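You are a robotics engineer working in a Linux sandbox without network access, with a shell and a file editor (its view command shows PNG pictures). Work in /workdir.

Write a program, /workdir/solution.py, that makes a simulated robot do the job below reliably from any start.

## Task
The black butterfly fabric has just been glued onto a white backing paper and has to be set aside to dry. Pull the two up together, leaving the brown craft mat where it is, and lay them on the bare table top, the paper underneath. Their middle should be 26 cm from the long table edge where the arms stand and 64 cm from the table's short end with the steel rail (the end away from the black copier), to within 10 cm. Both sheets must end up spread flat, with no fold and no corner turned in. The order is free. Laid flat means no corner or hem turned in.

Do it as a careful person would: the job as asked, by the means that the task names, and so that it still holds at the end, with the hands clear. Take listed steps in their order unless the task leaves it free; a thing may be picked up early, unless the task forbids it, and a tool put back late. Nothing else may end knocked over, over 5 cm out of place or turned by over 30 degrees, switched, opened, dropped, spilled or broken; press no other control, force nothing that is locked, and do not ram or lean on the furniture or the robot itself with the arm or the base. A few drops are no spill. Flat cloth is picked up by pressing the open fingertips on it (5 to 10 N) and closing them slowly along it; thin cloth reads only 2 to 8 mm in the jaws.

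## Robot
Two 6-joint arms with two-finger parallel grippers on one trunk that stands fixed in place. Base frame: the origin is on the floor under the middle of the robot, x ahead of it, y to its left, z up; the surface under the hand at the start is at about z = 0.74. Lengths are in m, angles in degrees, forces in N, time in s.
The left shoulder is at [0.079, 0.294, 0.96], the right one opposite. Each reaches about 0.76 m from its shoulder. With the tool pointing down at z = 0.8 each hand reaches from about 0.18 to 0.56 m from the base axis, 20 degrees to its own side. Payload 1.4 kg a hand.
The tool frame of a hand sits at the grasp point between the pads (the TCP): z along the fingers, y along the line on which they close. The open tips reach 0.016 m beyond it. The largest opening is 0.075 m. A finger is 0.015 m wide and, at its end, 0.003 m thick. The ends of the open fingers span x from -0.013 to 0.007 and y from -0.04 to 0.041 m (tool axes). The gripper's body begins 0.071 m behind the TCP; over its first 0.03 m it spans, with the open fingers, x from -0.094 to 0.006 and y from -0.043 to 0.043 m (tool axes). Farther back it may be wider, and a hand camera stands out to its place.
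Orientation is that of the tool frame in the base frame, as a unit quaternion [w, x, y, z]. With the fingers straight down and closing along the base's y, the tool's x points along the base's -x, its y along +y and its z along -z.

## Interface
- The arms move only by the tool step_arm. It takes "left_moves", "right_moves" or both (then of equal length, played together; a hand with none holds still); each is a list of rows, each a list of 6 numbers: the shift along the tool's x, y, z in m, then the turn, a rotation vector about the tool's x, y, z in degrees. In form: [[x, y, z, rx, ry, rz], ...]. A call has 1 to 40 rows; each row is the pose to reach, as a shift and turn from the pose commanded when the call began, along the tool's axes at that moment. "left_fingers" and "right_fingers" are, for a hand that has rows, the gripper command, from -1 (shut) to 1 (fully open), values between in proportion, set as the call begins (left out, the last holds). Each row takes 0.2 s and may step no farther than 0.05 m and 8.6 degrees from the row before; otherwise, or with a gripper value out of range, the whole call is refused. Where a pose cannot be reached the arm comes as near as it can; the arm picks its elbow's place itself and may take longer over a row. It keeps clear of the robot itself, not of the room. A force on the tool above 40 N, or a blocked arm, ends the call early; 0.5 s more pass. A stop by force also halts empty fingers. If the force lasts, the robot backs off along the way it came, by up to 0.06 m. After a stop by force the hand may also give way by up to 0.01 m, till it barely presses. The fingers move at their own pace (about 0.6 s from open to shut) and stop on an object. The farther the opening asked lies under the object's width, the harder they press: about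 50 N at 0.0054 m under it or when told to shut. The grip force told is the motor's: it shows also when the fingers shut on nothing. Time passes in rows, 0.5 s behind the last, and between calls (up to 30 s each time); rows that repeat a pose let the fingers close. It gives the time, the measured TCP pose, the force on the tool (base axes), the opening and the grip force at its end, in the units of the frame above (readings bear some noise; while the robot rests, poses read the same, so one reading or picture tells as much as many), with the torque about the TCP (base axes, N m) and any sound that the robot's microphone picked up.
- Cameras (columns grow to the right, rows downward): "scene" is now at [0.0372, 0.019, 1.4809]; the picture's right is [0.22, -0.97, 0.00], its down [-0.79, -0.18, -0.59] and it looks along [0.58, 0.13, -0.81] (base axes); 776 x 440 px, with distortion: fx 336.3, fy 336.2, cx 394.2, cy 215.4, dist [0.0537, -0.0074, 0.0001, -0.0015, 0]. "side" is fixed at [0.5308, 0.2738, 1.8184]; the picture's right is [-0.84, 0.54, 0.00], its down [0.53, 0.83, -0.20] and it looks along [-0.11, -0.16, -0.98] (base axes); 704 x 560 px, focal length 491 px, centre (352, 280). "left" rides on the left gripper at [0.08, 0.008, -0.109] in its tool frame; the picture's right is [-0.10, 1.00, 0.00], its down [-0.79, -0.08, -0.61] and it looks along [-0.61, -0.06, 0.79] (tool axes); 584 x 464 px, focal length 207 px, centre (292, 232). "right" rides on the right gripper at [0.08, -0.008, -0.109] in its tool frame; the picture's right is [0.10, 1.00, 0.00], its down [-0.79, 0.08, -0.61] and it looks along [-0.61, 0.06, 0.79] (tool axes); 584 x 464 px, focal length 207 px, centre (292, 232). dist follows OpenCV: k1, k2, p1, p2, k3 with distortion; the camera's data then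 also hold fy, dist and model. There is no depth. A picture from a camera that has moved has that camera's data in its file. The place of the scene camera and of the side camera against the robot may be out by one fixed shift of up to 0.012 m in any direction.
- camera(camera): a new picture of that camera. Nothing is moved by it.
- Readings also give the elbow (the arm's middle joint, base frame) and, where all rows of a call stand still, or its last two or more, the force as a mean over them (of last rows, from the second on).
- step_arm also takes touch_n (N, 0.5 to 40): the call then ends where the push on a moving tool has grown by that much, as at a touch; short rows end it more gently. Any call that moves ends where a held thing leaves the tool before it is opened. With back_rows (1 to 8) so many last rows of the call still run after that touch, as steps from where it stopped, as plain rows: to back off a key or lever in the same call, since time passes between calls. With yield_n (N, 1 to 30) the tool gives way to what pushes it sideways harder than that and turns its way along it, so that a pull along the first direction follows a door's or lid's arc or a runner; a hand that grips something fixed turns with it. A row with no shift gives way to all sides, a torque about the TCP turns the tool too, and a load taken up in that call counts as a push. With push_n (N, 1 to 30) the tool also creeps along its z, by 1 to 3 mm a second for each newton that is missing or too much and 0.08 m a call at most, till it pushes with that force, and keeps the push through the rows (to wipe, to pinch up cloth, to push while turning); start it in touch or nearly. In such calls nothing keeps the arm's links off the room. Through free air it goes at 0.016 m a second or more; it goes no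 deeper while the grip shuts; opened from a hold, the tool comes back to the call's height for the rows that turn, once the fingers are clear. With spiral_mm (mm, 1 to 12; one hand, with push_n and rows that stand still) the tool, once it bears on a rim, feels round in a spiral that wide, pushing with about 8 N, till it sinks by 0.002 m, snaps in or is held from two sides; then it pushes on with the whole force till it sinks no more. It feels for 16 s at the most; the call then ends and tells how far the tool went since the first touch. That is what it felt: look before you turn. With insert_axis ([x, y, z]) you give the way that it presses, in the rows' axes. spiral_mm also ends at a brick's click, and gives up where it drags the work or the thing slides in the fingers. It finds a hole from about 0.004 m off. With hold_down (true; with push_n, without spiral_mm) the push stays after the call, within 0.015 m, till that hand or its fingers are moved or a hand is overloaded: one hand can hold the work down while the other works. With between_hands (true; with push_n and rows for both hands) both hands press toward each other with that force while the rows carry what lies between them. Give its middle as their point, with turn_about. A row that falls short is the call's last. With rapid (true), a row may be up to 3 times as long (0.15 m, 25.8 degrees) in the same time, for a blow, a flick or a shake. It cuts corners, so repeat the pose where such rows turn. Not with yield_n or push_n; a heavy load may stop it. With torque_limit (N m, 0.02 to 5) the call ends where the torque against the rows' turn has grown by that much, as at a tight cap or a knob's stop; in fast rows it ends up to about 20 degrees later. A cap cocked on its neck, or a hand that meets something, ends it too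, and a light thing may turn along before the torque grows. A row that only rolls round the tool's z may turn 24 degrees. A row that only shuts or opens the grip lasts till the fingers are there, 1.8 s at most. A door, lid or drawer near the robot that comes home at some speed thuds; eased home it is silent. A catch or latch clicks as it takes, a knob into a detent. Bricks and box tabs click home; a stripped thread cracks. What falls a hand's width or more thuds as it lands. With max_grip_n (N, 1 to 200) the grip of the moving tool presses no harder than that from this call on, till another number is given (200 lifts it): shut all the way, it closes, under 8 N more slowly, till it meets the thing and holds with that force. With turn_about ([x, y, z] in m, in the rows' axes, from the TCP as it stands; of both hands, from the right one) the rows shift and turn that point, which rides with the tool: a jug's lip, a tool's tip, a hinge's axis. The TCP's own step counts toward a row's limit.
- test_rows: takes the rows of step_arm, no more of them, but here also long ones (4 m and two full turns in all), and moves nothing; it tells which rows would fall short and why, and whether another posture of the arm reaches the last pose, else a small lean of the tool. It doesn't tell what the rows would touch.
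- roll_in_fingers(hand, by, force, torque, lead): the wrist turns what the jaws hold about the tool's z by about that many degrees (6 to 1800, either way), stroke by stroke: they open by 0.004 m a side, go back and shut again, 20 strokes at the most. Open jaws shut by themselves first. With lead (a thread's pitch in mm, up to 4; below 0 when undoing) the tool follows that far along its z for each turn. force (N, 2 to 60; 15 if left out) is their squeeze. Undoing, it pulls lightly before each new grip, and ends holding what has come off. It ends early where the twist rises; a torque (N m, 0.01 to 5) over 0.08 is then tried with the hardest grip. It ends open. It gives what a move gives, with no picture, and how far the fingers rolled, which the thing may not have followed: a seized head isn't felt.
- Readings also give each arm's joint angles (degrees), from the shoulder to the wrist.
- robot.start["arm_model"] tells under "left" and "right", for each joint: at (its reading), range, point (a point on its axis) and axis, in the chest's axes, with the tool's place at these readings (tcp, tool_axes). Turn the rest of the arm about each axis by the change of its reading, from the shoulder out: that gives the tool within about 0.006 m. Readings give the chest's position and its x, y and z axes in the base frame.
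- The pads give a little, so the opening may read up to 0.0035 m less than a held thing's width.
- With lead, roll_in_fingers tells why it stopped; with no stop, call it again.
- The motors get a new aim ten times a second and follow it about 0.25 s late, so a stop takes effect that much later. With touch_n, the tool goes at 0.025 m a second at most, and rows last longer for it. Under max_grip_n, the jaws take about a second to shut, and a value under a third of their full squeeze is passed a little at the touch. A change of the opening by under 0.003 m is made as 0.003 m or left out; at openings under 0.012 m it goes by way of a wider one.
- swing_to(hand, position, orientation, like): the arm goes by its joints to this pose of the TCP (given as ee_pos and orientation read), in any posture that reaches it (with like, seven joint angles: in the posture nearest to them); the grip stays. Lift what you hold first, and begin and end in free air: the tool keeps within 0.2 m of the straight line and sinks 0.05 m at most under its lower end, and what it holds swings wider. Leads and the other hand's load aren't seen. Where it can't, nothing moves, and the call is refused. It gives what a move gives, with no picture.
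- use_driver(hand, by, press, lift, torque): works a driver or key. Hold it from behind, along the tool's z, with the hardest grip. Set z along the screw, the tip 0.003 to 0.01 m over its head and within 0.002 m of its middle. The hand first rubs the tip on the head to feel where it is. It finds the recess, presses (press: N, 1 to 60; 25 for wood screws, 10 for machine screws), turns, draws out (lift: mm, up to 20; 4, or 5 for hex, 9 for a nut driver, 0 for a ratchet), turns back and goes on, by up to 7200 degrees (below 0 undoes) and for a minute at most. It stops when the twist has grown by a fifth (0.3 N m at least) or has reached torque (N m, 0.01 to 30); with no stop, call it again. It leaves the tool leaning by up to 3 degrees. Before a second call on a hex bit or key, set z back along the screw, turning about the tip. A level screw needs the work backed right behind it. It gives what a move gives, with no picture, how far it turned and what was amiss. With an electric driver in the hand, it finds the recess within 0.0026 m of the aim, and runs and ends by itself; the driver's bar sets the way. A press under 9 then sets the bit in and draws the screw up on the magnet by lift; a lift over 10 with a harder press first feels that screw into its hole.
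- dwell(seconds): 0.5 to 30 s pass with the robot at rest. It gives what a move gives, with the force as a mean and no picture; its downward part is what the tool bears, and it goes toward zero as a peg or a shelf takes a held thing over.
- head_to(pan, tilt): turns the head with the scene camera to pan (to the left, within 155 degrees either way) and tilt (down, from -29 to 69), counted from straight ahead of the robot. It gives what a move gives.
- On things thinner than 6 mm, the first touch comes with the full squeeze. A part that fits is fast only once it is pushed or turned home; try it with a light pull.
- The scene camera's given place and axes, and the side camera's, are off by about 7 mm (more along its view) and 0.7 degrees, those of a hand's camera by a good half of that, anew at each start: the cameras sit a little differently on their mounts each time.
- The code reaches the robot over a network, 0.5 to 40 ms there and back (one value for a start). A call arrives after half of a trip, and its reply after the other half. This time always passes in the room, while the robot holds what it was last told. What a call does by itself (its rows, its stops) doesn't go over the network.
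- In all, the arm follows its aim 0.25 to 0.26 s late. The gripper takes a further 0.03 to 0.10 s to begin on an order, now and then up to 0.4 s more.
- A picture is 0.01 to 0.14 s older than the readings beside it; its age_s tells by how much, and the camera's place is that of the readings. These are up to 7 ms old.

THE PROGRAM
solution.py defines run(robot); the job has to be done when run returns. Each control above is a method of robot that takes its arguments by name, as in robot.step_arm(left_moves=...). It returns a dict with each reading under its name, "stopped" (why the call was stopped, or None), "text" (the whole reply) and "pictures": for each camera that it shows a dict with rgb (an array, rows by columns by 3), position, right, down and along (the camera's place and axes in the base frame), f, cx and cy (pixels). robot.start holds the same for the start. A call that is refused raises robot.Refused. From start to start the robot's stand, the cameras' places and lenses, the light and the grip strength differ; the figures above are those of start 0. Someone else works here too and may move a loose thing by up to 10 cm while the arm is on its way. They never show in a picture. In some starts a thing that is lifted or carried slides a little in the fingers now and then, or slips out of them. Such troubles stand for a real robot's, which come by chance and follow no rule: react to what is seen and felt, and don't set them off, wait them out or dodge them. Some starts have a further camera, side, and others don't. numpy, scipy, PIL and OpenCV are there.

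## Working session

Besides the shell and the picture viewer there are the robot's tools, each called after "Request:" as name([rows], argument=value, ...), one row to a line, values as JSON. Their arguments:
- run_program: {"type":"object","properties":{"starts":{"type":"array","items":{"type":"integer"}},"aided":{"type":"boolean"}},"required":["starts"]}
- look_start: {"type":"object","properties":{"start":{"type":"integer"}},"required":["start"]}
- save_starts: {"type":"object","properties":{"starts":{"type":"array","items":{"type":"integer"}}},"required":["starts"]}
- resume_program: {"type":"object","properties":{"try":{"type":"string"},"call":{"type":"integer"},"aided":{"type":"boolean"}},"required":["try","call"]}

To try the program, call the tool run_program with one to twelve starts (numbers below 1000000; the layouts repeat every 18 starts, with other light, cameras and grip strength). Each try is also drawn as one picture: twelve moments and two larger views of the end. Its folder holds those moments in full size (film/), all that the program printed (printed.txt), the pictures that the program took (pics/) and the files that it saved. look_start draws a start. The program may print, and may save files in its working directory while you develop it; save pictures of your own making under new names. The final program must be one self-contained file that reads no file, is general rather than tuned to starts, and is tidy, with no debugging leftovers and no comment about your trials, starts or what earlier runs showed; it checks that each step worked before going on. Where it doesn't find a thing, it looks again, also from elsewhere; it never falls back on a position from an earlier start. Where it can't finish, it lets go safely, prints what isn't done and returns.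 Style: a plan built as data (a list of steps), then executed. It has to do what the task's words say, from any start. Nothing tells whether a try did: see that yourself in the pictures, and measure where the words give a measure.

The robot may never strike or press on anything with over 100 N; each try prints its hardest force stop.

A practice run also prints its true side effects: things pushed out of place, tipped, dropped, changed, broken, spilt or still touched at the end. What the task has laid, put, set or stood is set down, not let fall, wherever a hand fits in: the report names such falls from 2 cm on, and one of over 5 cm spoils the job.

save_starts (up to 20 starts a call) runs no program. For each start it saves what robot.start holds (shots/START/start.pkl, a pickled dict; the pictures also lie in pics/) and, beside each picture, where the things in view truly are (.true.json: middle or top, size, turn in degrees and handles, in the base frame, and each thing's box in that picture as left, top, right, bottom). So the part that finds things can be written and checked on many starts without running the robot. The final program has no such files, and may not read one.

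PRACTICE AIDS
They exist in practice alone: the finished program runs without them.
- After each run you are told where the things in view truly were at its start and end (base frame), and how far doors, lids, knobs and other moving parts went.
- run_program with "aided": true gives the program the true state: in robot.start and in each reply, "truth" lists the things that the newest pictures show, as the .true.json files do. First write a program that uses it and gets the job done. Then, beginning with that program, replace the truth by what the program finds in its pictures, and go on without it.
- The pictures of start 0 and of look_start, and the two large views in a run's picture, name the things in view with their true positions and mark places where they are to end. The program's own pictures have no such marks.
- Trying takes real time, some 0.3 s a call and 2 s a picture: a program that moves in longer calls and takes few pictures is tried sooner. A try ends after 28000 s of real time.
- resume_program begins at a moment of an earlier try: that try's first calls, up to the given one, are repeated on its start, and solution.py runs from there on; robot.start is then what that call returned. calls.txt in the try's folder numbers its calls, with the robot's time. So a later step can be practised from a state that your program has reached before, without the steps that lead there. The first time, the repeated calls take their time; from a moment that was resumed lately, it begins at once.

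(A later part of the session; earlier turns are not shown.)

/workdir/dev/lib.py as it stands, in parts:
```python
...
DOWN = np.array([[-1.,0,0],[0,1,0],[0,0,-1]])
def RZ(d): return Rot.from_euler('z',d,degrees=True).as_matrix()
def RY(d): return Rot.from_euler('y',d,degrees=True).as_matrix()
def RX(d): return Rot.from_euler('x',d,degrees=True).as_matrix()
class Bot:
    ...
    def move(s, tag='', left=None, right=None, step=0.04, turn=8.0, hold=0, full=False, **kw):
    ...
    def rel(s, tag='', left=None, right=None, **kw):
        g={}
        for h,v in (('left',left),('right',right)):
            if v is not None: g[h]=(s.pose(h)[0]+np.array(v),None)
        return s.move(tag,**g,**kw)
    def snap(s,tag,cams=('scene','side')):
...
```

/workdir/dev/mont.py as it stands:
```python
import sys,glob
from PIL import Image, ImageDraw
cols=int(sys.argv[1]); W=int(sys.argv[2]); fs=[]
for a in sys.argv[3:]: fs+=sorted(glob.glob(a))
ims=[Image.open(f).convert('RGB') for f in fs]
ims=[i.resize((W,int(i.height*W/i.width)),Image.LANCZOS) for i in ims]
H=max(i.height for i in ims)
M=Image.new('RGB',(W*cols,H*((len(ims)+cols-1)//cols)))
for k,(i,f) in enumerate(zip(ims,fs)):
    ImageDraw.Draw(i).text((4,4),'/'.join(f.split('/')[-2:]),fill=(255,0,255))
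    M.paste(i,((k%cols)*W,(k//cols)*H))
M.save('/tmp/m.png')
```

Request:
run_program(starts=[0], aided=true)

```text
start 0: the program ran to its end; ended at 19 s after 21 calls; force stops 0; side effects: none; picture: runs/003_start0/film.png
truly, at the start (base frame, m): backing paper middle [0.41, -0.216, 0.74], its own corners [[0.567, -0.042, 0.74], [0.253, -0.042, 0.74], [0.253, -0.39, 0.74], [0.567, -0.39, 0.74]], 100% lying open; craft table gluing end top [0.51, 0.26, 0.74], turned 180.0 degrees; butterfly fabric middle [0.41, -0.213, 0.741], its own corners [[0.567, -0.042, 0.741], [0.253, -0.042, 0.741], [0.253, -0.384, 0.741], [0.567, -0.384, 0.741]], 100% lying open; craft mat middle [0.438, -0.205, 0.74], its own corners [[0.623, 0.048, 0.74], [0.245, 0.042, 0.74], [0.253, -0.458, 0.74], [0.631, -0.452, 0.74]], 100% lying open
truly, at the end (base frame, m): backing paper middle [0.403, -0.215, 0.74], its own corners [[0.555, -0.037, 0.74], [0.241, -0.046, 0.74], [0.252, -0.394, 0.74], [0.566, -0.384, 0.74]], 100% lying open; craft table gluing end top [0.51, 0.26, 0.74], turned 180.0 degrees; butterfly fabric middle [0.403, -0.213, 0.741], its own corners [[0.555, -0.037, 0.741], [0.241, -0.046, 0.741], [0.252, -0.388, 0.741], [0.565, -0.379, 0.741]], 100% lying open; glue spreader middle [0.673, -0.338, 0.744], turned -172.0 degrees; craft mat middle [0.431, -0.204, 0.74], its own corners [[0.608, 0.055, 0.74], [0.23, 0.037, 0.74], [0.254, -0.462, 0.74], [0.632, -0.444, 0.74]], 100% lying open; lace daisy middle [0.61, -0.539, 0.75], turned to -0.0 degrees (shut -100.0, open 100.0); lace daisy middle [0.63, -0.542, 0.75], turned to 0.0 degrees (shut -100.0, open 100.0); glue brush middle [0.87, -0.201, 0.743], turned -90.0 degrees; measuring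 spoon middle [0.535, -0.567, 0.747], turned -39.0 degrees; lace daisy middle [0.626, -0.569, 0.75], turned to -0.0 degrees (shut -100.0, open 100.0); ribbon card middle [0.706, -0.578, 0.742], turned -172.0 degrees; lace daisy middle [0.585, -0.615, 0.75], turned to -0.0 degrees (shut -100.0, open 100.0); square acrylic block middle [0.448, -0.586, 0.744], turned -153.0 degrees; lace daisy middle [0.567, -0.625, 0.75], turned to -0.0 degrees (shut -100.0, open 100.0); lace daisy middle [0.547, -0.627, 0.75], turned to 0.0 degrees (shut -100.0, open 100.0); brayer roller middle [0.87, -0.5, 0.757], turned to 0.0 degrees (shut 0.0, open 360.0)
truly, parts that move: lace daisy turns from -100 (shut) to 100 (open) degrees: -0 at the start, -0 to -0 on the way, -0 at the end; lace daisy turns from -100 (shut) to 100 (open) degrees: -0 at the start, -0 to -0 on the way, -0 at the end; lace daisy turns from -100 (shut) to 100 (open) degrees: 0 at the start, 0 to 0 on the way, 0 at the end; lace daisy turns from -100 (shut) to 100 (open) degrees: 0 at the start, 0 to 0 on the way, 0 at the end; lace daisy turns from -100 (shut) to 100 (open) degrees: -0 at the start, -0 to -0 on the way, -0 at the end; lace daisy turns from -100 (shut) to 100 (open) degrees: -0 at the start, -0 to -0 on the way, -0 at the end; lace daisy turns from -100 (shut) to 100 (open) degrees: -0 at the start, -0 to -0 on the way, -0 at the end; lace daisy turns from -100 (shut) to 100 (open) degrees: -0 at the start, -0 to -0 on the way, -0 at the end
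2, 0.741], [0.253, -0.384, 0.741], [0.567, -0.384, 0.741]] top 0.741 open 1.0
    T slid1 craft mat [0.438, -0.205, 0.74] [[0.623, 0.048, 0.74], [0.245, 0.042, 0.74], [0.253, -0.458, 0.74], [0.631, -0.452, 0.74]] top 0.74 open 1.0
## slide t=15.3 stop=None
     left p=[0.3004, -0.0798, 0.7615] z=[0.007, -0.011, -1.0] y=[0.62, 0.785, -0.004] F=[4.3, -6.0, 1.0] w=0.0 g=35.6
     right p=[0.5938, -0.2701, 0.7625] z=[0.39, 0.002, -0.921] y=[0.002, 1.0, 0.002] F=[-6.5, -0.3, 2.1] w=0.0 g=38.5 ["left joints allow a turn about the tool's z of: [140.0, -100.0]"]
    T slid2 backing paper [0.403, -0.215, 0.74] [[0.555, -0.037, 0.74], [0.241, -0.047, 0.74], [0.252, -0.394, 0.74], [0.566, -0.384, 0.74]] top 0.741 open 1.0
    T slid2 butterfly fabric [0.403, -0.213, 0.741] [[0.555, -0.037, 0.741], [0.241, -0.047, 0.741], [0.252, -0.388, 0.741], [0.565, -0.379, 0.741]] top 0.741 open 1.0
    T slid2 craft mat [0.431, -0.204, 0.74] [[0.608, 0.055, 0.74], [0.23, 0.037, 0.74], [0.254, -0.463, 0.74], [0.632, -0.444, 0.74]] top 0.74 open 1.0
## up t=16.8 stop=None
     left p=[0.2971, -0.0762, 0.8101] z=[-0.006, 0.008, -1.0] y=[0.622, 0.783, 0.003] F=[-0.5, 3.1, -2.0] w=0.0 g=35.2
     right p=[0.5926, -0.2714, 0.8078] z=[0.375, -0.0, -0.927] y=[0.002, 1.0, 0.0] F=[-4.9, 0.1, -2.5] w=0.0 g=38.7 ["left joints allow a turn about the tool's z of: [140.0, -100.0]", "right joints allow a turn about the tool's z of: [110.0, -120.0]"]
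## look t=19.0 stop=stopped in row 9 (left hand): the arm was blocked (arm near the robot's body); the commanded pose is now the measured one
     left p=[0.2336, 0.1024, 0.8041] z=[0.052, -0.529, -0.847] y=[0.981, 0.184, -0.055] F=[-0.4, 0.7, 0.0] w=0.0749 g=0.1
     right p=[0.5928, -0.2704, 0.8076] z=[0.377, -0.0, -0.926] y=[0.002, 1.0, 0.0] F=[0.2, 0.7, 0.0] w=0.0 g=39.0 ["left joints allow a turn about the tool's z of: [20.0, -160.0]", 'stops so far: 1', "stopped in row 9 (left hand): the arm was blocked (arm near the robot's body); the commanded pose is now the measured one"]
    T look backing paper [0.403, -0.215, 0.74] [[0.555, -0.037, 0.74], [0.241, -0.046, 0.74], [0.252, -0.394, 0.74], [0.566, -0.384, 0.74]] top 0.74 open 1.0
    T look butterfly fabric [0.403, -0.213, 0.741] [[0.555, -0.037, 0.741], [0.241, -0.046, 0.741], [0.252, -0.388, 0.741], [0.565, -0.379, 0.741]] top 0.741 open 1.0
    T look craft mat [0.431, -0.204, 0.74] [[0.608, 0.055, 0.74], [0.23, 0.037, 0.74], [0.254, -0.462, 0.74], [0.632, -0.444, 0.74]] top 0.74 open 1.0
```

```bash
cd /workdir; grep -v -E "^(chest|head|left_elbow|right_elbow|.*joint angles)" runs/003_start0/printed.txt | cut -c1-250 | head -70; python3 dev/mont.py 3 620 runs/003_start0/x00*.png runs/003_start0/x03*.png
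```

```text
## above t=3.4 stop=None
     left p=[0.3572, -0.0765, 0.8429] z=[0.008, -0.007, -1.0] y=[0.607, 0.795, -0.001] F=[-5.4, 6.7, 0.3] w=0.0 g=35.2
     right p=[0.5616, -0.2796, 0.837] z=[0.379, -0.004, -0.925] y=[0.003, 1.0, -0.004] F=[-9.5, 0.4, -0.4] w=0.0 g=38.4 ['left hand out of reach, approached as far as the arm can: row 8 (row 8: joint 4 at its end (1 is at the shoulder); short by 0.01
## above t=4.3 stop=None
     left p=[0.3579, -0.0794, 0.8402] z=[0.011, -0.012, -1.0] y=[0.615, 0.789, -0.003] F=[-3.6, 3.9, 0.7] w=0.0 g=35.7
     right p=[0.5723, -0.2718, 0.816] z=[0.394, -0.0, -0.919] y=[0.002, 1.0, 0.0] F=[-0.8, -0.2, 0.0] w=0.0 g=39.1 ['left hand out of reach, approached as far as the arm can: row 1 (row 1: joint 4 at its end (1 is at the shoulder); short by 0.029 m a
    T above backing paper [0.41, -0.216, 0.74] [[0.567, -0.042, 0.74], [0.253, -0.042, 0.74], [0.253, -0.39, 0.74], [0.567, -0.39, 0.74]] top 0.74 open 1.0
    T above butterfly fabric [0.41, -0.213, 0.741] [[0.567, -0.042, 0.741], [0.253, -0.042, 0.741], [0.253, -0.384, 0.741], [0.567, -0.384, 0.741]] top 0.741 open 1.0
    T above craft mat [0.438, -0.205, 0.74] [[0.623, 0.048, 0.74], [0.245, 0.042, 0.74], [0.253, -0.458, 0.74], [0.631, -0.452, 0.74]] top 0.74 open 1.0
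## pushR time_s: 8.0
left_ee_pos: [0.3584, -0.0798, 0.8419]
left_orientation: [0.009, 0.325, 0.946, -0.005]
left_ft_force: [-1.9, 2.8, 0.5]
left_mean force: [-2.57, 3.5, 0.88]
left_ft_torque: [-0.01, -0.05, -0.01]
left_grip_width: 0.0
left_grip_force: 35.8
right_ee_pos: [0.587, -0.2702, 0.7762]
right_orientation: [0.198, 0.0, 0.98, 0.001]
right_ft_force: [-6.3, -1.4, 0.5]
right_mean force: [-10.38, -0.88, 1.36]
right_still pressing with: 8
right_ft_torque: [0.05, 0.07, -0.02]
right_grip_width: 0.0
right_grip_force: 38.9
right joints allow a turn about the tool's z of: [110.0, -120.0]
## pushL time_s: 11.1
left_ee_pos: [0.3559, -0.0776, 0.7914]
left_orientation: [-0.001, 0.325, 0.946, 0.001]
left_ft_force: [4.5, -6.0, 0.2]
left_mean force: [5.28, -6.14, -0.64]
left_ft_torque: [0.03, 0.04, 0.02]
left_grip_width: 0.0
left_grip_force: 35.7
right_ee_pos: [0.5936, -0.2701, 0.7625]
right_orientation: [0.199, 0.001, 0.98, 0.001]
right_ft_force: [-6.3, -0.8, 1.3]
right_mean force: [-8.46, -0.66, 1.51]
right_still pressing with: 8
right_ft_torque: [0.03, 0.03, -0.03]
right_grip_width: 0.0
right_grip_force: 38.6
left joints allow a turn about the tool's z of: [130.0, -100.0]
    T pressed backing paper [0.41, -0.216, 0.74] [[0.567, -0.042, 0.74], [0.253, -0.042, 0.74], [0.253, -0.39, 0.74], [0.567, -0.39, 0.74]] top 0.74 open 1.0
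    T pressed butterfly fabric [0.41, -0.213, 0.741] [[0.567, -0.042, 0.741], [0.253, -0.042, 0.741], [0.253, -0.384, 0.741], [0.567, -0.384, 0.741]] top 0.741 open 1.0
    T pressed craft mat [0.438, -0.205, 0.74] [[0.623, 0.048, 0.74], [0.245, 0.042, 0.74], [0.253, -0.458, 0.74], [0.631, -0.452, 0.74]] top 0.74 open 1.0
## slide t=13.2 stop=None
     left p=[0.3269, -0.0767, 0.7692] z=[-0.004, 0.006, -1.0] y=[0.62, 0.785, 0.002] F=[5.1, -5.7, -1.3] w=0.0 g=35.4
     right p=[0.5937, -0.2701, 0.7625] z=[0.39, 0.002, -0.921] y=[0.002, 1.0, 0.002] F=[-6.4, -0.6, 0.8] w=0.0 g=38.4 ["left joints allow a turn about the tool's z of: [130.0, -100.0]"]
    T slid1 backing paper [0.41, -0.216, 0.74] [[0.567, -0.042, 0.74], [0.253, -0.042, 0.74], [0.253, -0.39, 0.74], [0.567, -0.39, 0.74]] top 0.74 open 1.0
    T slid1 butterfly fabric [0.41, -0.213, 0.741] [[0.567, -0.042, 0.741], [0.253, -0.042, 0.741], [0.253, -0.384, 0.741], [0.567, -0.384, 0.741]] top 0.741 open 1.0
    T slid1 craft mat [0.438, -0.205, 0.74] [[0.623, 0.048, 0.74], [0.245, 0.042, 0.74], [0.253, -0.458, 0.74], [0.631, -0.452, 0.74]] top 0.74 open 1.0
## slide t=15.3 stop=None
     left p=[0.3004, -0.0798, 0.7615] z=[0.007, -0.011, -1.0] y=[0.62, 0.785, -0.004] F=[4.3, -6.0, 1.0] w=0.0 g=35.6
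     right p=[0.5938, -0.2701, 0.7625] z=[0.39, 0.002, -0.921] y=[0.002, 1.0, 0.002] F=[-6.5, -0.3, 2.1] w=0.0 g=38.5 ["left joints allow a turn about the tool's z of: [140.0, -100.0]"]
    T slid2 backing paper [0.403, -0.215, 0.74] [[0.555, -0.037, 0.74], [0.241, -0.047, 0.74], [0.252, -0.394, 0.74], [0.566, -0.384, 0.74]] top 0.741 open 1.0
    T slid2 butterfly fabric [0.403, -0.213, 0.741] [[0.555, -0.037, 0.741], [0.241, -0.047, 0.741], [0.252, -0.388, 0.741], [0.565, -0.379, 0.741]] top 0.741 open 1.0
    T slid2 craft mat [0.431, -0.204, 0.74] [[0.608, 0.055, 0.74], [0.23, 0.037, 0.74], [0.254, -0.463, 0.74], [0.632, -0.444, 0.74]] top 0.74 open 1.0
## up t=16.8 stop=None
     left p=[0.2971, -0.0762, 0.8101] z=[-0.006, 0.008, -1.0] y=[0.622, 0.783, 0.003] F=[-0.5, 3.1, -2.0] w=0.0 g=35.2
     right p=[0.5926, -0.2714, 0.8078] z=[0.375, -0.0, -0.927] y=[0.002, 1.0, 0.0] F=[-4.9, 0.1, -2.5] w=0.0 g=38.7 ["left joints allow a turn about the tool's z of: [140.0, -100.0]", "right joints allow a turn about the tool's z of: [110.0, -120.0]"
## look t=19.0 stop=stopped in row 9 (left hand): the arm was blocked (arm near the robot's body); the commanded pose is now the measured one
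     left p=[0.2336, 0.1024, 0.8041] z=[0.052, -0.529, -0.847] y=[0.981, 0.184, -0.055] F=[-0.4, 0.7, 0.0] w=0.0749 g=0.1
     right p=[0.5928, -0.2704, 0.8076] z=[0.377, -0.0, -0.926] y=[0.002, 1.0, 0.0] F=[0.2, 0.7, 0.0] w=0.0 g=39.0 ["left joints allow a turn about the tool's z of: [20.0, -160.0]", 'stops so far: 1', "stopped in row 9 (left hand): the arm was blocked
    T look backing paper [0.403, -0.215, 0.74] [[0.555, -0.037, 0.74], [0.241, -0.046, 0.74], [0.252, -0.394, 0.74], [0.566, -0.384, 0.74]] top 0.74 open 1.0
    T look butterfly fabric [0.403, -0.213, 0.741] [[0.555, -0.037, 0.741], [0.241, -0.046, 0.741], [0.252, -0.388, 0.741], [0.565, -0.379, 0.741]] top 0.741 open 1.0
    T look craft mat [0.431, -0.204, 0.74] [[0.608, 0.055, 0.74], [0.23, 0.037, 0.74], [0.254, -0.462, 0.74], [0.632, -0.444, 0.74]] top 0.74 open 1.0
```

View /tmp/m.png

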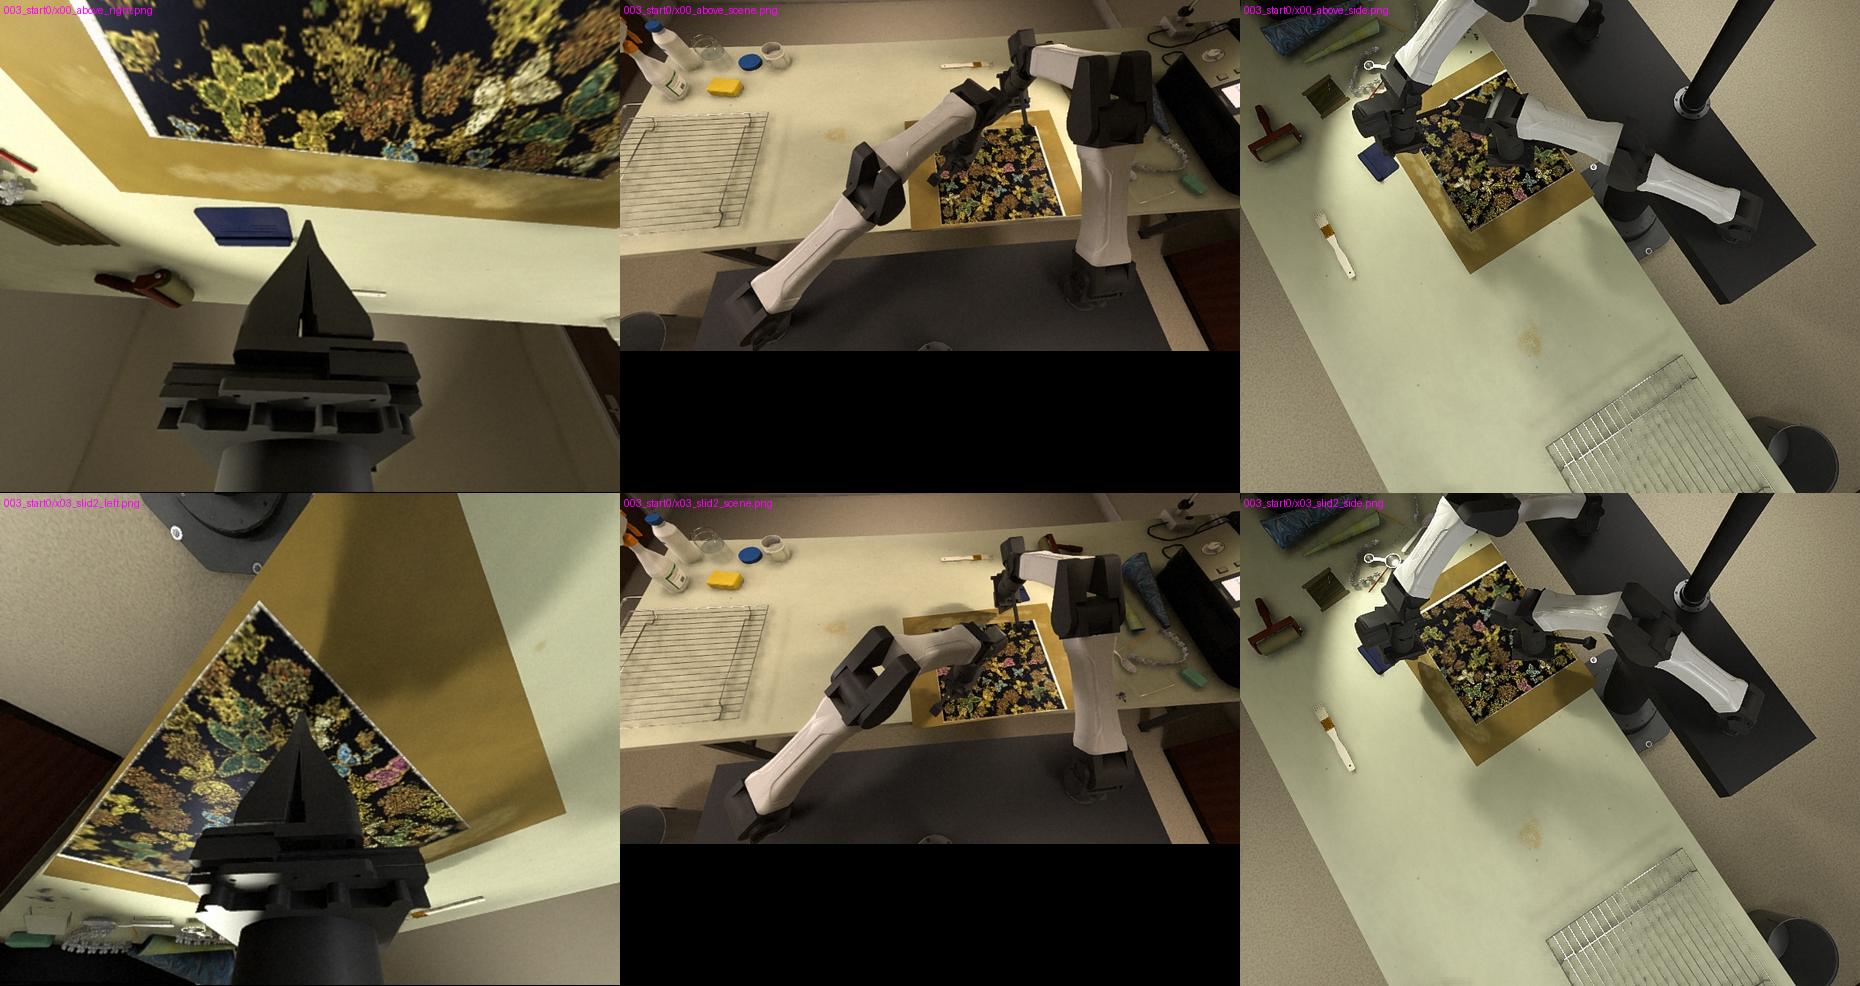

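```bash
cd /workdir/dev; cat > kin.py <<'EOF'
import numpy as np, pickle
from scipy.spatial.transform import Rotation as Rot
from scipy.optimize import least_squares
from lib import *
S=pickle.load(open('/workdir/shots/0/start.pkl','rb'))
CH=np.array(S['chest position'])
J=[0,1,3,4,5,6]
def fk(h,q,allp=False):
    m=S['arm_model'][h]; R=np.eye(3); t=np.zeros(3); pts=[]
    for k,j in enumerate(J):
        a=np.array(m['axis'][j]); p=np.array(m['point'][j])
        pts.append(R@p+t+CH)
        r=Rot.from_rotvec(a/np.linalg.norm(a)*np.radians(q[k]-m['at'][j])).as_matrix()
        t=t+R@(p-r@p); R=R@r
    P=R@np.array(m['tcp'])+t+CH; O=R@np.array(m['tool_axes']).T
    return (P,O,pts) if allp else (P,O)
def ik(h,p,R,q0=None):
    m=S['arm_model'][h]; rng=np.array(m['range'])[J]
    def res(q):
        P,O=fk(h,q); return np.r_[(P-p)*100,Rot.from_matrix(O.T@R).as_rotvec()*20]
    best=None
    for s in ([q0] if q0 is not None else [np.array(m['at'])[J],[0,60,80,-30,90,0],[0,40,120,-60,90,0]]):
        r=least_squares(res,np.clip(s,rng[:,0]+.1,rng[:,1]-.1),bounds=(rng[:,0],rng[:,1]))
        if best is None or r.cost<best.cost: best=r
        if r.cost<1e-4: break
    return best.x, np.sqrt(2*best.cost)
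if __name__=='__main__':
    print(fk('right',[26.9,50.0,82.2,48.2,90.0,27.1]))
    for tilt in (0,20,40,60,80,90):
        ok=[]
        for r in np.arange(0.05,0.8,0.02):
            q,e=ik('right',np.array([0.06+r,-0.3,0.757]),RY(-tilt)@DOWN)
            if e<0.05: ok.append((round(r,2),q.round().tolist()))
        print(tilt,ok[0],ok[-1])
EOF
python3 kin.py; grep -o "out of reach.*" ../runs/003_start0/printed.txt | cut -c1-400
```

```text
(array([ 0.41054329, -0.09981286,  0.76941005]), array([[-0.99997605,  0.0034766 , -0.0062959 ],
       [ 0.00349653,  1.00002674, -0.00318558],
       [ 0.00626839, -0.00320751, -1.00001123]]))
0 (np.float64(0.07), [0.0, -4.0, 171.0, 13.0, 90.0, 0.0]) (np.float64(0.49), [0.0, 82.0, 21.0, 77.0, 90.0, 0.0])
20 (np.float64(0.15), [0.0, -5.0, 172.0, -7.0, 90.0, 0.0]) (np.float64(0.57), [0.0, 77.0, 31.0, 52.0, 90.0, 0.0])
40 (np.float64(0.23), [0.0, 11.0, 174.0, -45.0, 90.0, 0.0]) (np.float64(0.65), [0.0, 80.0, 33.0, 28.0, 90.0, 0.0])
60 (np.float64(0.33), [0.0, 40.0, 164.0, -84.0, 90.0, 0.0]) (np.float64(0.71), [0.0, 84.0, 37.0, -1.0, 90.0, 0.0])
80 (np.float64(0.51), [0.0, 60.0, 126.0, -86.0, 90.0, -0.0]) (np.float64(0.75), [0.0, 99.0, 23.0, -22.0, 90.0, -0.0])
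90 (np.float64(0.59), [0.0, 72.0, 104.0, -86.0, 90.0, -0.0]) (np.float64(0.75), [0.0, 104.0, 23.0, -36.0, 90.0, -0.0])
out of reach, approached as far as the arm can: row 8 (row 8: joint 4 at its end (1 is at the shoulder); short by 0.018 m and 2.0 degrees)', "left joints allow a turn about the tool's z of: [130.0, -100.0]", "right joints allow a turn about the tool's z of: [120.0, -120.0]"]
out of reach, approached as far as the arm can: row 1 (row 1: joint 4 at its end (1 is at the shoulder); short by 0.029 m and 2.0 degrees)', "left joints allow a turn about the tool's z of: [130.0, -100.0]", "right joints allow a turn about the tool's z of: [110.0, -120.0]"]
```

```bash
cd /workdir/dev; cat > vis.py <<'EOF'
import numpy as np, cv2, json
from PIL import Image
from scipy.spatial.transform import Rotation as Rot
def load(f):
    c=json.load(open(f[:-4]+'.json')); c={k:(np.array(v) if isinstance(v,list) else v) for k,v in c.items()}
    c['rgb']=np.array(Image.open(f).convert('RGB')); return c
def project(c,P):
    R=np.array([c['right'],c['down'],c['along']]); Q=(P-c['position'])@R.T
    z=np.maximum(Q[...,2],1e-3); x=Q[...,0]/z; y=Q[...,1]/z
    if c.get('dist') is not None:
        k1,k2,p1,p2,k3=c['dist']; r2=np.minimum(x*x+y*y,4); s=1+k1*r2+k2*r2**2+k3*r2**3
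        x,y=x*s+2*p1*x*y+p2*(r2+2*x*x), y*s+p1*(r2+2*y*y)+2*p2*x*y
    return np.stack([c['cx']+c['f']*x,c['cy']+c.get('fy',c['f'])*y],-1)
def ortho(c,x0=0.1,x1=1.1,y0=-0.8,y1=1.1,res=0.002,z=0.74):
    xs=np.arange(x1,x0,-res); ys=np.arange(y1,y0,-res)
    P=np.stack(np.broadcast_arrays(xs[:,None],ys[None,:],z),-1)
    uv=project(c,P).astype(np.float32)
    return cv2.remap(c['rgb'],uv[...,0],uv[...,1],cv2.INTER_LINEAR)
def truepose(hand,ref,box=(0.2,0.7,-0.5,0.1),res=0.001):
    x0,x1,y0,y1=box
    A=ortho(ref,*box,res); B=ortho(hand,*box,res)
    sift=cv2.SIFT_create(); 
    ka,da=sift.detectAndCompute(cv2.cvtColor(A,cv2.COLOR_RGB2GRAY),None); kb,db=sift.detectAndCompute(cv2.cvtColor(B,cv2.COLOR_RGB2GRAY),None)
    m=[a for a,b in cv2.BFMatcher().knnMatch(db,da,k=2) if a.distance<0.8*b.distance]
    w=lambda k:[x1-k.pt[1]*res,y1-k.pt[0]*res,0.74]
    P=np.array([w(ka[a.trainIdx]) for a in m]); uv=project(hand,np.array([w(kb[a.queryIdx]) for a in m]))
    K=np.array([[hand['f'],0,hand['cx']],[0,hand['f'],hand['cy']],[0,0,1.]])
    R0=np.array([hand['right'],hand['down'],hand['along']])
    ok,rv,tv,inl=cv2.solvePnPRansac(P,uv,K,None,reprojectionError=3,iterationsCount=500)
    R=cv2.Rodrigues(rv)[0]; pos=-R.T@tv.ravel()
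    return len(m),len(inl),(pos-hand['position']).round(4),Rot.from_matrix(R.T@R0).as_rotvec(degrees=True).round(2),R.T@R0,pos
if __name__=='__main__':
    d='/workdir/runs/002_start0/'
    for ref in ('x00_clear_side.png','x00_clear_scene.png'):
      for f in ('pics/000_right.png','x02_above_right.png'):
        r=truepose(load(d+f),load(d+ref)); print(ref,f,r[:4])
    Image.fromarray(np.vstack([ortho(load(d+'x00_clear_scene.png')),ortho(load(d+'x00_clear_side.png'))])).save('/tmp/m.png')
EOF
python3 vis.py
```

```text
x00_clear_side.png pics/000_right.png (562, 73, array([ 0.4005,  0.0215, -0.0491]), array([-5.27, 68.11, -0.52]))
x00_clear_side.png x02_above_right.png (278, 29, array([0.2449, 0.0057, 0.0288]), array([-3.58e+00,  7.53e+01,  1.00e-02]))
x00_clear_scene.png pics/000_right.png (675, 188, array([ 0.0595, -0.0162,  0.0172]), array([ 2.02, 11.19,  0.14]))
x00_clear_scene.png x02_above_right.png (221, 19, array([0.2435, 0.0103, 0.0242]), array([-3.790e+00,  7.707e+01,  6.000e-02]))
```

View /tmp/m.png

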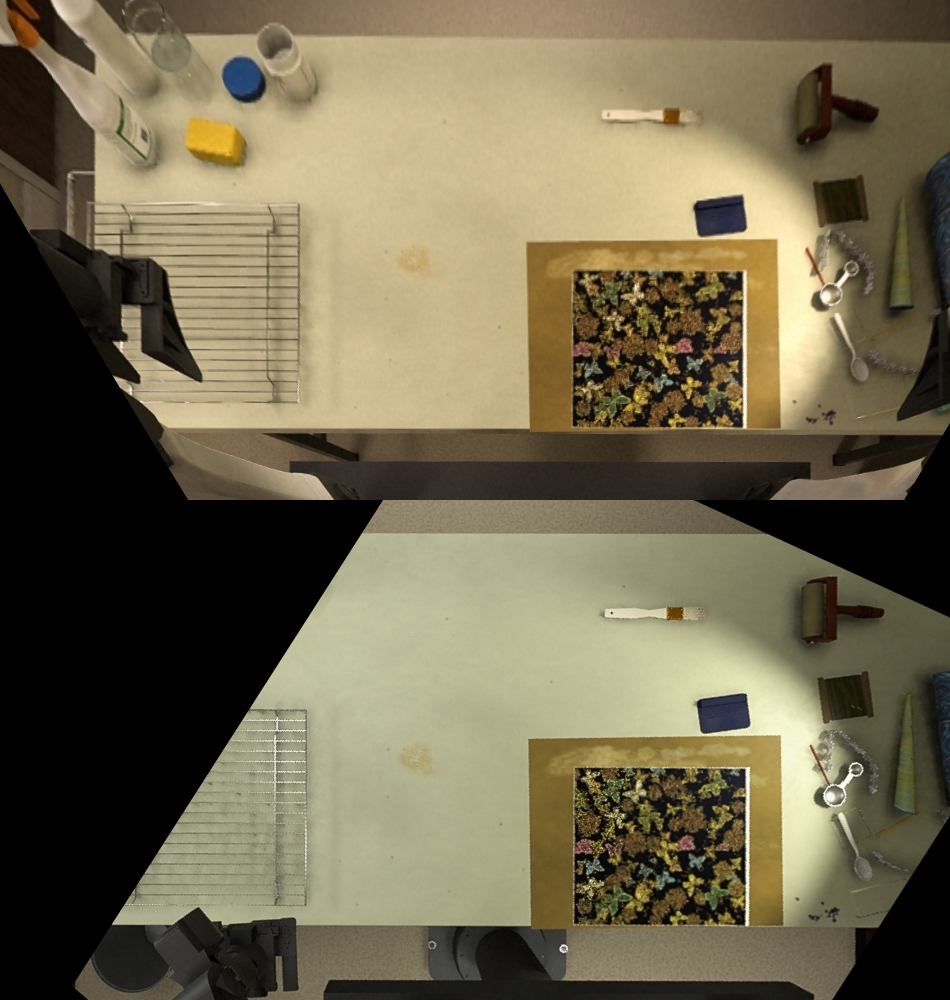

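```bash
cd /workdir/dev; python3 - <<'EOF'
import re
s=open('vis.py').read()
s=s.replace("""    ok,rv,tv,inl=cv2.solvePnPRansac(P,uv,K,None,reprojectionError=3,iterationsCount=500)
""","""    H,inl=cv2.findHomography(uv,P[:,:2]*1000,cv2.RANSAC,2.5); inl=np.flatnonzero(inl)
    ok,rv,tv=cv2.solvePnP(P[inl],uv[inl],K,None,cv2.Rodrigues(R0)[0],(-R0@hand['position']).reshape(3,1),True)
""")
open('vis.py','w').write(s)
EOF
python3 vis.py; python3 - <<'EOF'
import sys; sys.path.insert(0,'/workdir/dev')
from vis import *
for s in range(18):
    d=f'/workdir/shots/{s}/pics/'
    try: print(s,truepose(load(d+'000_right.png'),load(d+'000_side.png'))[:4])
    except Exception as e: print(s,e)
EOF
```

```text
x00_clear_side.png pics/000_right.png (562, 511, array([ 0.0005, -0.0019, -0.0027]), array([-0.89, -0.09, -0.36]))
x00_clear_side.png x02_above_right.png (278, 250, array([ 0.002 , -0.0033, -0.0044]), array([-0.85,  0.03, -0.4 ]))
x00_clear_scene.png pics/000_right.png (675, 635, array([-0.0039, -0.0004, -0.0029]), array([-0.58,  0.02, -0.23]))
x00_clear_scene.png x02_above_right.png (221, 184, array([-0.0028, -0.0004, -0.0046]), array([-0.67,  0.1 , -0.31]))
0 (383, 329, array([ 0.0005, -0.0012, -0.0028]), array([-0.97, -0.1 , -0.4 ]))
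1 (493, 449, array([ 0.0045, -0.0057,  0.0036]), array([ 0.87,  1.27, -0.89]))
2 (308, 285, array([-0.0066, -0.0043,  0.0081]), array([-0.96, -0.43, -0.04]))
3 (177, 150, array([-0.0079, -0.0104,  0.0125]), array([-2.37,  0.59,  1.02]))
4 (245, 213, array([0.0153, 0.0003, 0.0033]), array([-1.35,  1.68, -2.66]))
5 (197, 169, array([-0.0146, -0.0059,  0.0022]), array([ 2.89, -2.39, -2.09]))
6 (470, 421, array([-0.0042,  0.0075, -0.0073]), array([-0.76, -5.35, -0.47]))
7 (603, 566, array([-0.0131, -0.0158,  0.0078]), array([-0.56, -0.14, -0.05]))
8 (378, 343, array([ 0.003 , -0.0059,  0.0061]), array([-1.61,  3.15,  1.69]))
9 (163, 138, array([-0.0016,  0.0095,  0.011 ]), array([ 0.89,  1.  , -5.59]))
10 (258, 224, array([-0.0037, -0.0085, -0.002 ]), array([-0.58, -1.88,  0.99]))
11 (101, 74, array([-0.0036, -0.0091,  0.0064]), array([-3.37,  3.61, -3.05]))
12 (865, 815, array([-0.0105,  0.0031,  0.0011]), array([-0.42, -0.89, -1.59]))
13 (234, 204, array([-0.0021,  0.0074,  0.0028]), array([ 0.84, -0.88, -5.32]))
14 (297, 269, array([-0.005 , -0.0197,  0.0065]), array([-4.17, -1.02,  4.49]))
15 (530, 457, array([-0.0069, -0.0109,  0.0031]), array([ 3.12, -1.14,  1.73]))
16 (516, 494, array([-0.0022, -0.0197,  0.0059]), array([-2.11,  0.71, -0.17]))
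17 (360, 313, array([ 0.0043,  0.0018, -0.0019]), array([ 0.37,  0.8 , -2.02]))
```

```bash
cd /workdir/dev; cat > e3.py <<'EOF'
def pinch(b,tag,p,R,F=10):
    b.move('above',right=([p[0],p[1],0.79],R),right_fingers=1)
    b.move('above',right=([p[0],p[1],0.765],R),hold=1)
    b.rel('push',right=[0,0,0],hold=12,push_n=F)
    b.snap(tag+'pressed',('left',))
    for f in (0.7,0.4,0.1,-0.2,-0.5,-0.8,-1):
        b.rel(f'close{f}',right=[0,0,0],hold=1,push_n=F,right_fingers=f)
        if f in (0.1,-0.5): b.snap(tag+'half',('right',))
    b.snap(tag+'closed',('right','left'))
    b.rel('lift',right=[0,0,0.09],step=0.01)
    b.snap(tag+'lift',('right','left','side'))
def run(robot):
    b=Bot(robot)
    robot.head_to(pan=-5,tilt=62)
    b.move('l',left=([0.40,0.16,0.82],RZ(-90)@RY(-30)@DOWN))
    pinch(b,'A',[0.41,-0.12],RX(0.8)@DOWN)
    if b.last['right_grip_width']<0.0003:
        pinch(b,'B',[0.41,-0.06],RX(0.8)@DOWN,7)
EOF
cat lib.py e3.py > ../solution.py
```

```text
(no output)
```

Request:
run_program(starts=[0], aided=true)

```text
start 0: the program ran to its end; ended at 24 s after 21 calls; force stops 0; side effects: brocade is still touched; picture: runs/004_start0/film.png
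truly, at the start (base frame, m): backing paper middle [0.41, -0.216, 0.74], its own corners [[0.567, -0.042, 0.74], [0.253, -0.042, 0.74], [0.253, -0.39, 0.74], [0.567, -0.39, 0.74]], 100% lying open; craft table gluing end top [0.51, 0.26, 0.74], turned 180.0 degrees; butterfly fabric middle [0.41, -0.213, 0.741], its own corners [[0.567, -0.042, 0.741], [0.253, -0.042, 0.741], [0.253, -0.384, 0.741], [0.567, -0.384, 0.741]], 100% lying open; craft mat middle [0.438, -0.205, 0.74], its own corners [[0.623, 0.048, 0.74], [0.245, 0.042, 0.74], [0.253, -0.458, 0.74], [0.631, -0.452, 0.74]], 100% lying open
truly, at the end (base frame, m): backing paper middle [0.403, -0.189, 0.77], its own corners [[0.56, -0.061, 0.771], [0.255, -0.073, 0.778], [0.238, -0.33, 0.74], [0.551, -0.349, 0.74]], 77% lying open; craft table gluing end top [0.51, 0.26, 0.74], turned 180.0 degrees; butterfly fabric middle [0.404, -0.187, 0.772], its own corners [[0.559, -0.061, 0.771], [0.255, -0.073, 0.778], [0.238, -0.324, 0.741], [0.551, -0.343, 0.741]], 76% lying open; craft mat middle [0.426, -0.194, 0.756], its own corners [[0.615, 0.022, 0.74], [0.238, -0.002, 0.74], [0.223, -0.408, 0.739], [0.6, -0.435, 0.74]], 89% lying open; glue spreader middle [0.673, -0.338, 0.744], turned -172.0 degrees; stirring stick middle [0.571, -0.528, 0.742], turned -154.0 degrees; daisy trim strand middle [0.568, -0.534, 0.755], turned -9.0 degrees
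fly fabric [0.41, -0.195, 0.746] [[0.558, -0.039, 0.742], [0.259, -0.06, 0.741], [0.249, -0.351, 0.741], [0.563, -0.36, 0.741]] top 0.785 open 0.87
    T Ahalf craft mat [0.436, -0.196, 0.742] [[0.617, 0.047, 0.74], [0.24, 0.019, 0.74], [0.247, -0.434, 0.74], [0.625, -0.437, 0.74]] top 0.78 open 0.96
## close-0.8 t=18.8 stop=stopped in row 2 (right hand): the held thing left the tool; the commanded pose is now the measured one
     left p=[0.4003, 0.1596, 0.823] z=[0.011, -0.498, -0.867] y=[1.0, 0.007, 0.008] F=[0.3, -0.9, -0.2] w=0.075 g=0.1
     right p=[0.4149, -0.1153, 0.7611] z=[-0.006, 0.04, -0.999] y=[-0.006, 0.999, 0.04] F=[0.5, 0.2, 0.8] w=0.0082 g=0.8 ["right joints allow a turn about the tool's z of: [90.0, -150.0]", 'stopped in row 2 (right hand): the held thing left the tool; the commanded pose is now the measured one']
## close-1 t=21.1 stop=None
     left p=[0.4004, 0.1597, 0.8229] z=[0.011, -0.498, -0.867] y=[1.0, 0.007, 0.008] F=[-1.3, 0.9, 0.2] w=0.075 g=0.1
     right p=[0.418, -0.1133, 0.7573] z=[0.01, 0.046, -0.999] y=[-0.006, 0.999, 0.046] F=[-0.7, 0.1, 10.1] w=0.0024 g=30.7 ["right joints allow a turn about the tool's z of: [90.0, -150.0]"]
    T Aclosed backing paper [0.415, -0.193, 0.751] [[0.565, -0.052, 0.743], [0.265, -0.054, 0.741], [0.263, -0.356, 0.74], [0.574, -0.347, 0.768]] top 0.797 open 0.82
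    T Aclosed butterfly fabric [0.415, -0.19, 0.752] [[0.565, -0.052, 0.743], [0.265, -0.054, 0.741], [0.262, -0.351, 0.741], [0.573, -0.341, 0.769]] top 0.798 open 0.82
    T Aclosed craft mat [0.438, -0.197, 0.743] [[0.624, 0.037, 0.74], [0.251, 0.027, 0.74], [0.245, -0.432, 0.74], [0.623, -0.439, 0.74]] top 0.781 open 0.95
## lift t=23.7 stop=None
     left p=[0.4004, 0.1597, 0.8229] z=[0.011, -0.498, -0.867] y=[1.0, 0.007, 0.008] F=[-0.3, 0.4, -0.4] w=0.075 g=0.0
     right p=[0.4119, -0.1155, 0.8152] z=[-0.018, 0.032, -0.999] y=[-0.006, 0.999, 0.032] F=[2.4, 0.4, -3.1] w=0.0024 g=30.5 ["right joints allow a turn about the tool's z of: [90.0, -150.0]"]
    T Alift backing paper [0.403, -0.189, 0.77] [[0.56, -0.061, 0.771], [0.255, -0.073, 0.777], [0.238, -0.33, 0.74], [0.551, -0.349, 0.74]] top 0.842 open 0.77
    T Alift butterfly fabric [0.404, -0.187, 0.772] [[0.559, -0.061, 0.771], [0.255, -0.073, 0.778], [0.238, -0.325, 0.741], [0.551, -0.343, 0.741]] top 0.842 open 0.76
    T Alift craft mat [0.426, -0.194, 0.756] [[0.615, 0.021, 0.74], [0.238, -0.002, 0.74], [0.223, -0.408, 0.739], [0.6, -0.435, 0.74]] top 0.834 open 0.89
```

```bash
cd /workdir; grep -v -E "^(     left|chest|head|left_elbow|right_elbow|.*joint angles)" runs/004_start0/printed.txt | cut -c1-170 | head -50; python3 dev/mont.py 3 584 runs/004_start0/x*.png
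```

```text
## l t=4.2 stop=None
     right p=[0.3081, -0.1279, 0.9508] z=[0.0, 0.008, -1.0] y=[0.002, 1.0, 0.008] F=[-0.1, -0.1, 0.1] w=0.075 g=0.1 ["left joints allow a turn about the tool's z of: [40.
## above t=5.7 stop=None
     right p=[0.4082, -0.1203, 0.7921] z=[0.004, 0.012, -1.0] y=[0.004, 1.0, 0.012] F=[-8.5, -3.3, 1.9] w=0.075 g=0.1 ["right joints allow a turn about the tool's z of: [
## above t=6.6 stop=None
     right p=[0.4115, -0.1187, 0.7655] z=[0.002, 0.01, -1.0] y=[-0.004, 1.0, 0.01] F=[-2.2, -1.2, 0.8] w=0.075 g=0.2 ["right joints allow a turn about the tool's z of: [9
## push t=9.7 stop=None
     right p=[0.4137, -0.1175, 0.7564] z=[0.006, 0.02, -1.0] y=[-0.004, 1.0, 0.02] F=[-4.1, -1.8, 11.4] w=0.075 g=0.0 ["right joints allow a turn about the tool's z of: [
    T Apressed backing paper [0.41, -0.215, 0.74] [[0.567, -0.042, 0.74], [0.253, -0.041, 0.74], [0.253, -0.389, 0.74], [0.567, -0.389, 0.74]] top 0.741 open 1.0
    T Apressed butterfly fabric [0.41, -0.212, 0.741] [[0.567, -0.042, 0.741], [0.253, -0.041, 0.741], [0.253, -0.383, 0.741], [0.567, -0.384, 0.741]] top 0.742 open 1.0
    T Apressed craft mat [0.438, -0.204, 0.74] [[0.623, 0.049, 0.74], [0.245, 0.043, 0.74], [0.253, -0.457, 0.74], [0.631, -0.451, 0.74]] top 0.74 open 1.0
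## close0.7 t=11.2 stop=None
     right p=[0.414, -0.1178, 0.7563] z=[0.002, 0.02, -1.0] y=[-0.006, 1.0, 0.02] F=[-2.0, -0.6, 13.0] w=0.0628 g=1.1 ["right joints allow a turn about the tool's z of: [
## close0.4 t=12.3 stop=None
     right p=[0.4142, -0.1176, 0.7563] z=[-0.002, 0.02, -1.0] y=[-0.006, 1.0, 0.02] F=[-1.9, -1.3, 12.2] w=0.0513 g=2.3 ["right joints allow a turn about the tool's z of:
## close0.1 t=13.9 stop=None
     right p=[0.4144, -0.1174, 0.7563] z=[0.002, 0.02, -1.0] y=[-0.008, 1.0, 0.02] F=[0.8, 0.6, 12.4] w=0.0401 g=2.3 ["right joints allow a turn about the tool's z of: [9
    T Ahalf backing paper [0.41, -0.205, 0.743] [[0.558, -0.031, 0.741], [0.256, -0.054, 0.74], [0.253, -0.373, 0.74], [0.567, -0.375, 0.74]] top 0.774 open 0.95
    T Ahalf butterfly fabric [0.411, -0.202, 0.744] [[0.558, -0.031, 0.741], [0.256, -0.054, 0.741], [0.253, -0.367, 0.741], [0.567, -0.369, 0.741]] top 0.774 open 0.94
    T Ahalf craft mat [0.437, -0.2, 0.741] [[0.618, 0.054, 0.74], [0.24, 0.032, 0.74], [0.251, -0.449, 0.74], [0.629, -0.446, 0.74]] top 0.766 open 1.0
## close-0.2 t=15.7 stop=None
     right p=[0.4146, -0.1165, 0.7565] z=[0.002, 0.02, -1.0] y=[-0.008, 1.0, 0.02] F=[1.7, 0.7, 12.0] w=0.0313 g=0.7 ["right joints allow a turn about the tool's z of: [9
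## close-0.5 t=17.3 stop=None
     right p=[0.4155, -0.117, 0.7565] z=[0.002, 0.026, -1.0] y=[-0.006, 1.0, 0.026] F=[-0.9, -0.4, 12.5] w=0.0178 g=3.7 ["right joints allow a turn about the tool's z of:
    T Ahalf backing paper [0.41, -0.198, 0.745] [[0.559, -0.039, 0.742], [0.259, -0.059, 0.741], [0.249, -0.357, 0.74], [0.562, -0.366, 0.74]] top 0.784 open 0.88
    T Ahalf butterfly fabric [0.41, -0.195, 0.746] [[0.558, -0.039, 0.742], [0.259, -0.06, 0.741], [0.249, -0.351, 0.741], [0.563, -0.36, 0.741]] top 0.785 open 0.87
    T Ahalf craft mat [0.436, -0.196, 0.742] [[0.617, 0.047, 0.74], [0.24, 0.019, 0.74], [0.247, -0.434, 0.74], [0.625, -0.437, 0.74]] top 0.78 open 0.96
## close-0.8 t=18.8 stop=stopped in row 2 (right hand): the held thing left the tool; the commanded pose is now the measured one
     right p=[0.4149, -0.1153, 0.7611] z=[-0.006, 0.04, -0.999] y=[-0.006, 0.999, 0.04] F=[0.5, 0.2, 0.8] w=0.0082 g=0.8 ["right joints allow a turn about the tool's z of
## close-1 t=21.1 stop=None
     right p=[0.418, -0.1133, 0.7573] z=[0.01, 0.046, -0.999] y=[-0.006, 0.999, 0.046] F=[-0.7, 0.1, 10.1] w=0.0024 g=30.7 ["right joints allow a turn about the tool's z 
    T Aclosed backing paper [0.415, -0.193, 0.751] [[0.565, -0.052, 0.743], [0.265, -0.054, 0.741], [0.263, -0.356, 0.74], [0.574, -0.347, 0.768]] top 0.797 open 0.82
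    T Aclosed butterfly fabric [0.415, -0.19, 0.752] [[0.565, -0.052, 0.743], [0.265, -0.054, 0.741], [0.262, -0.351, 0.741], [0.573, -0.341, 0.769]] top 0.798 open 0.82
    T Aclosed craft mat [0.438, -0.197, 0.743] [[0.624, 0.037, 0.74], [0.251, 0.027, 0.74], [0.245, -0.432, 0.74], [0.623, -0.439, 0.74]] top 0.781 open 0.95
## lift t=23.7 stop=None
     right p=[0.4119, -0.1155, 0.8152] z=[-0.018, 0.032, -0.999] y=[-0.006, 0.999, 0.032] F=[2.4, 0.4, -3.1] w=0.0024 g=30.5 ["right joints allow a turn about the tool's 
    T Alift backing paper [0.403, -0.189, 0.77] [[0.56, -0.061, 0.771], [0.255, -0.073, 0.777], [0.238, -0.33, 0.74], [0.551, -0.349, 0.74]] top 0.842 open 0.77
    T Alift butterfly fabric [0.404, -0.187, 0.772] [[0.559, -0.061, 0.771], [0.255, -0.073, 0.778], [0.238, -0.325, 0.741], [0.551, -0.343, 0.741]] top 0.842 open 0.76
    T Alift craft mat [0.426, -0.194, 0.756] [[0.615, 0.021, 0.74], [0.238, -0.002, 0.74], [0.223, -0.408, 0.739], [0.6, -0.435, 0.74]] top 0.834 open 0.89
```

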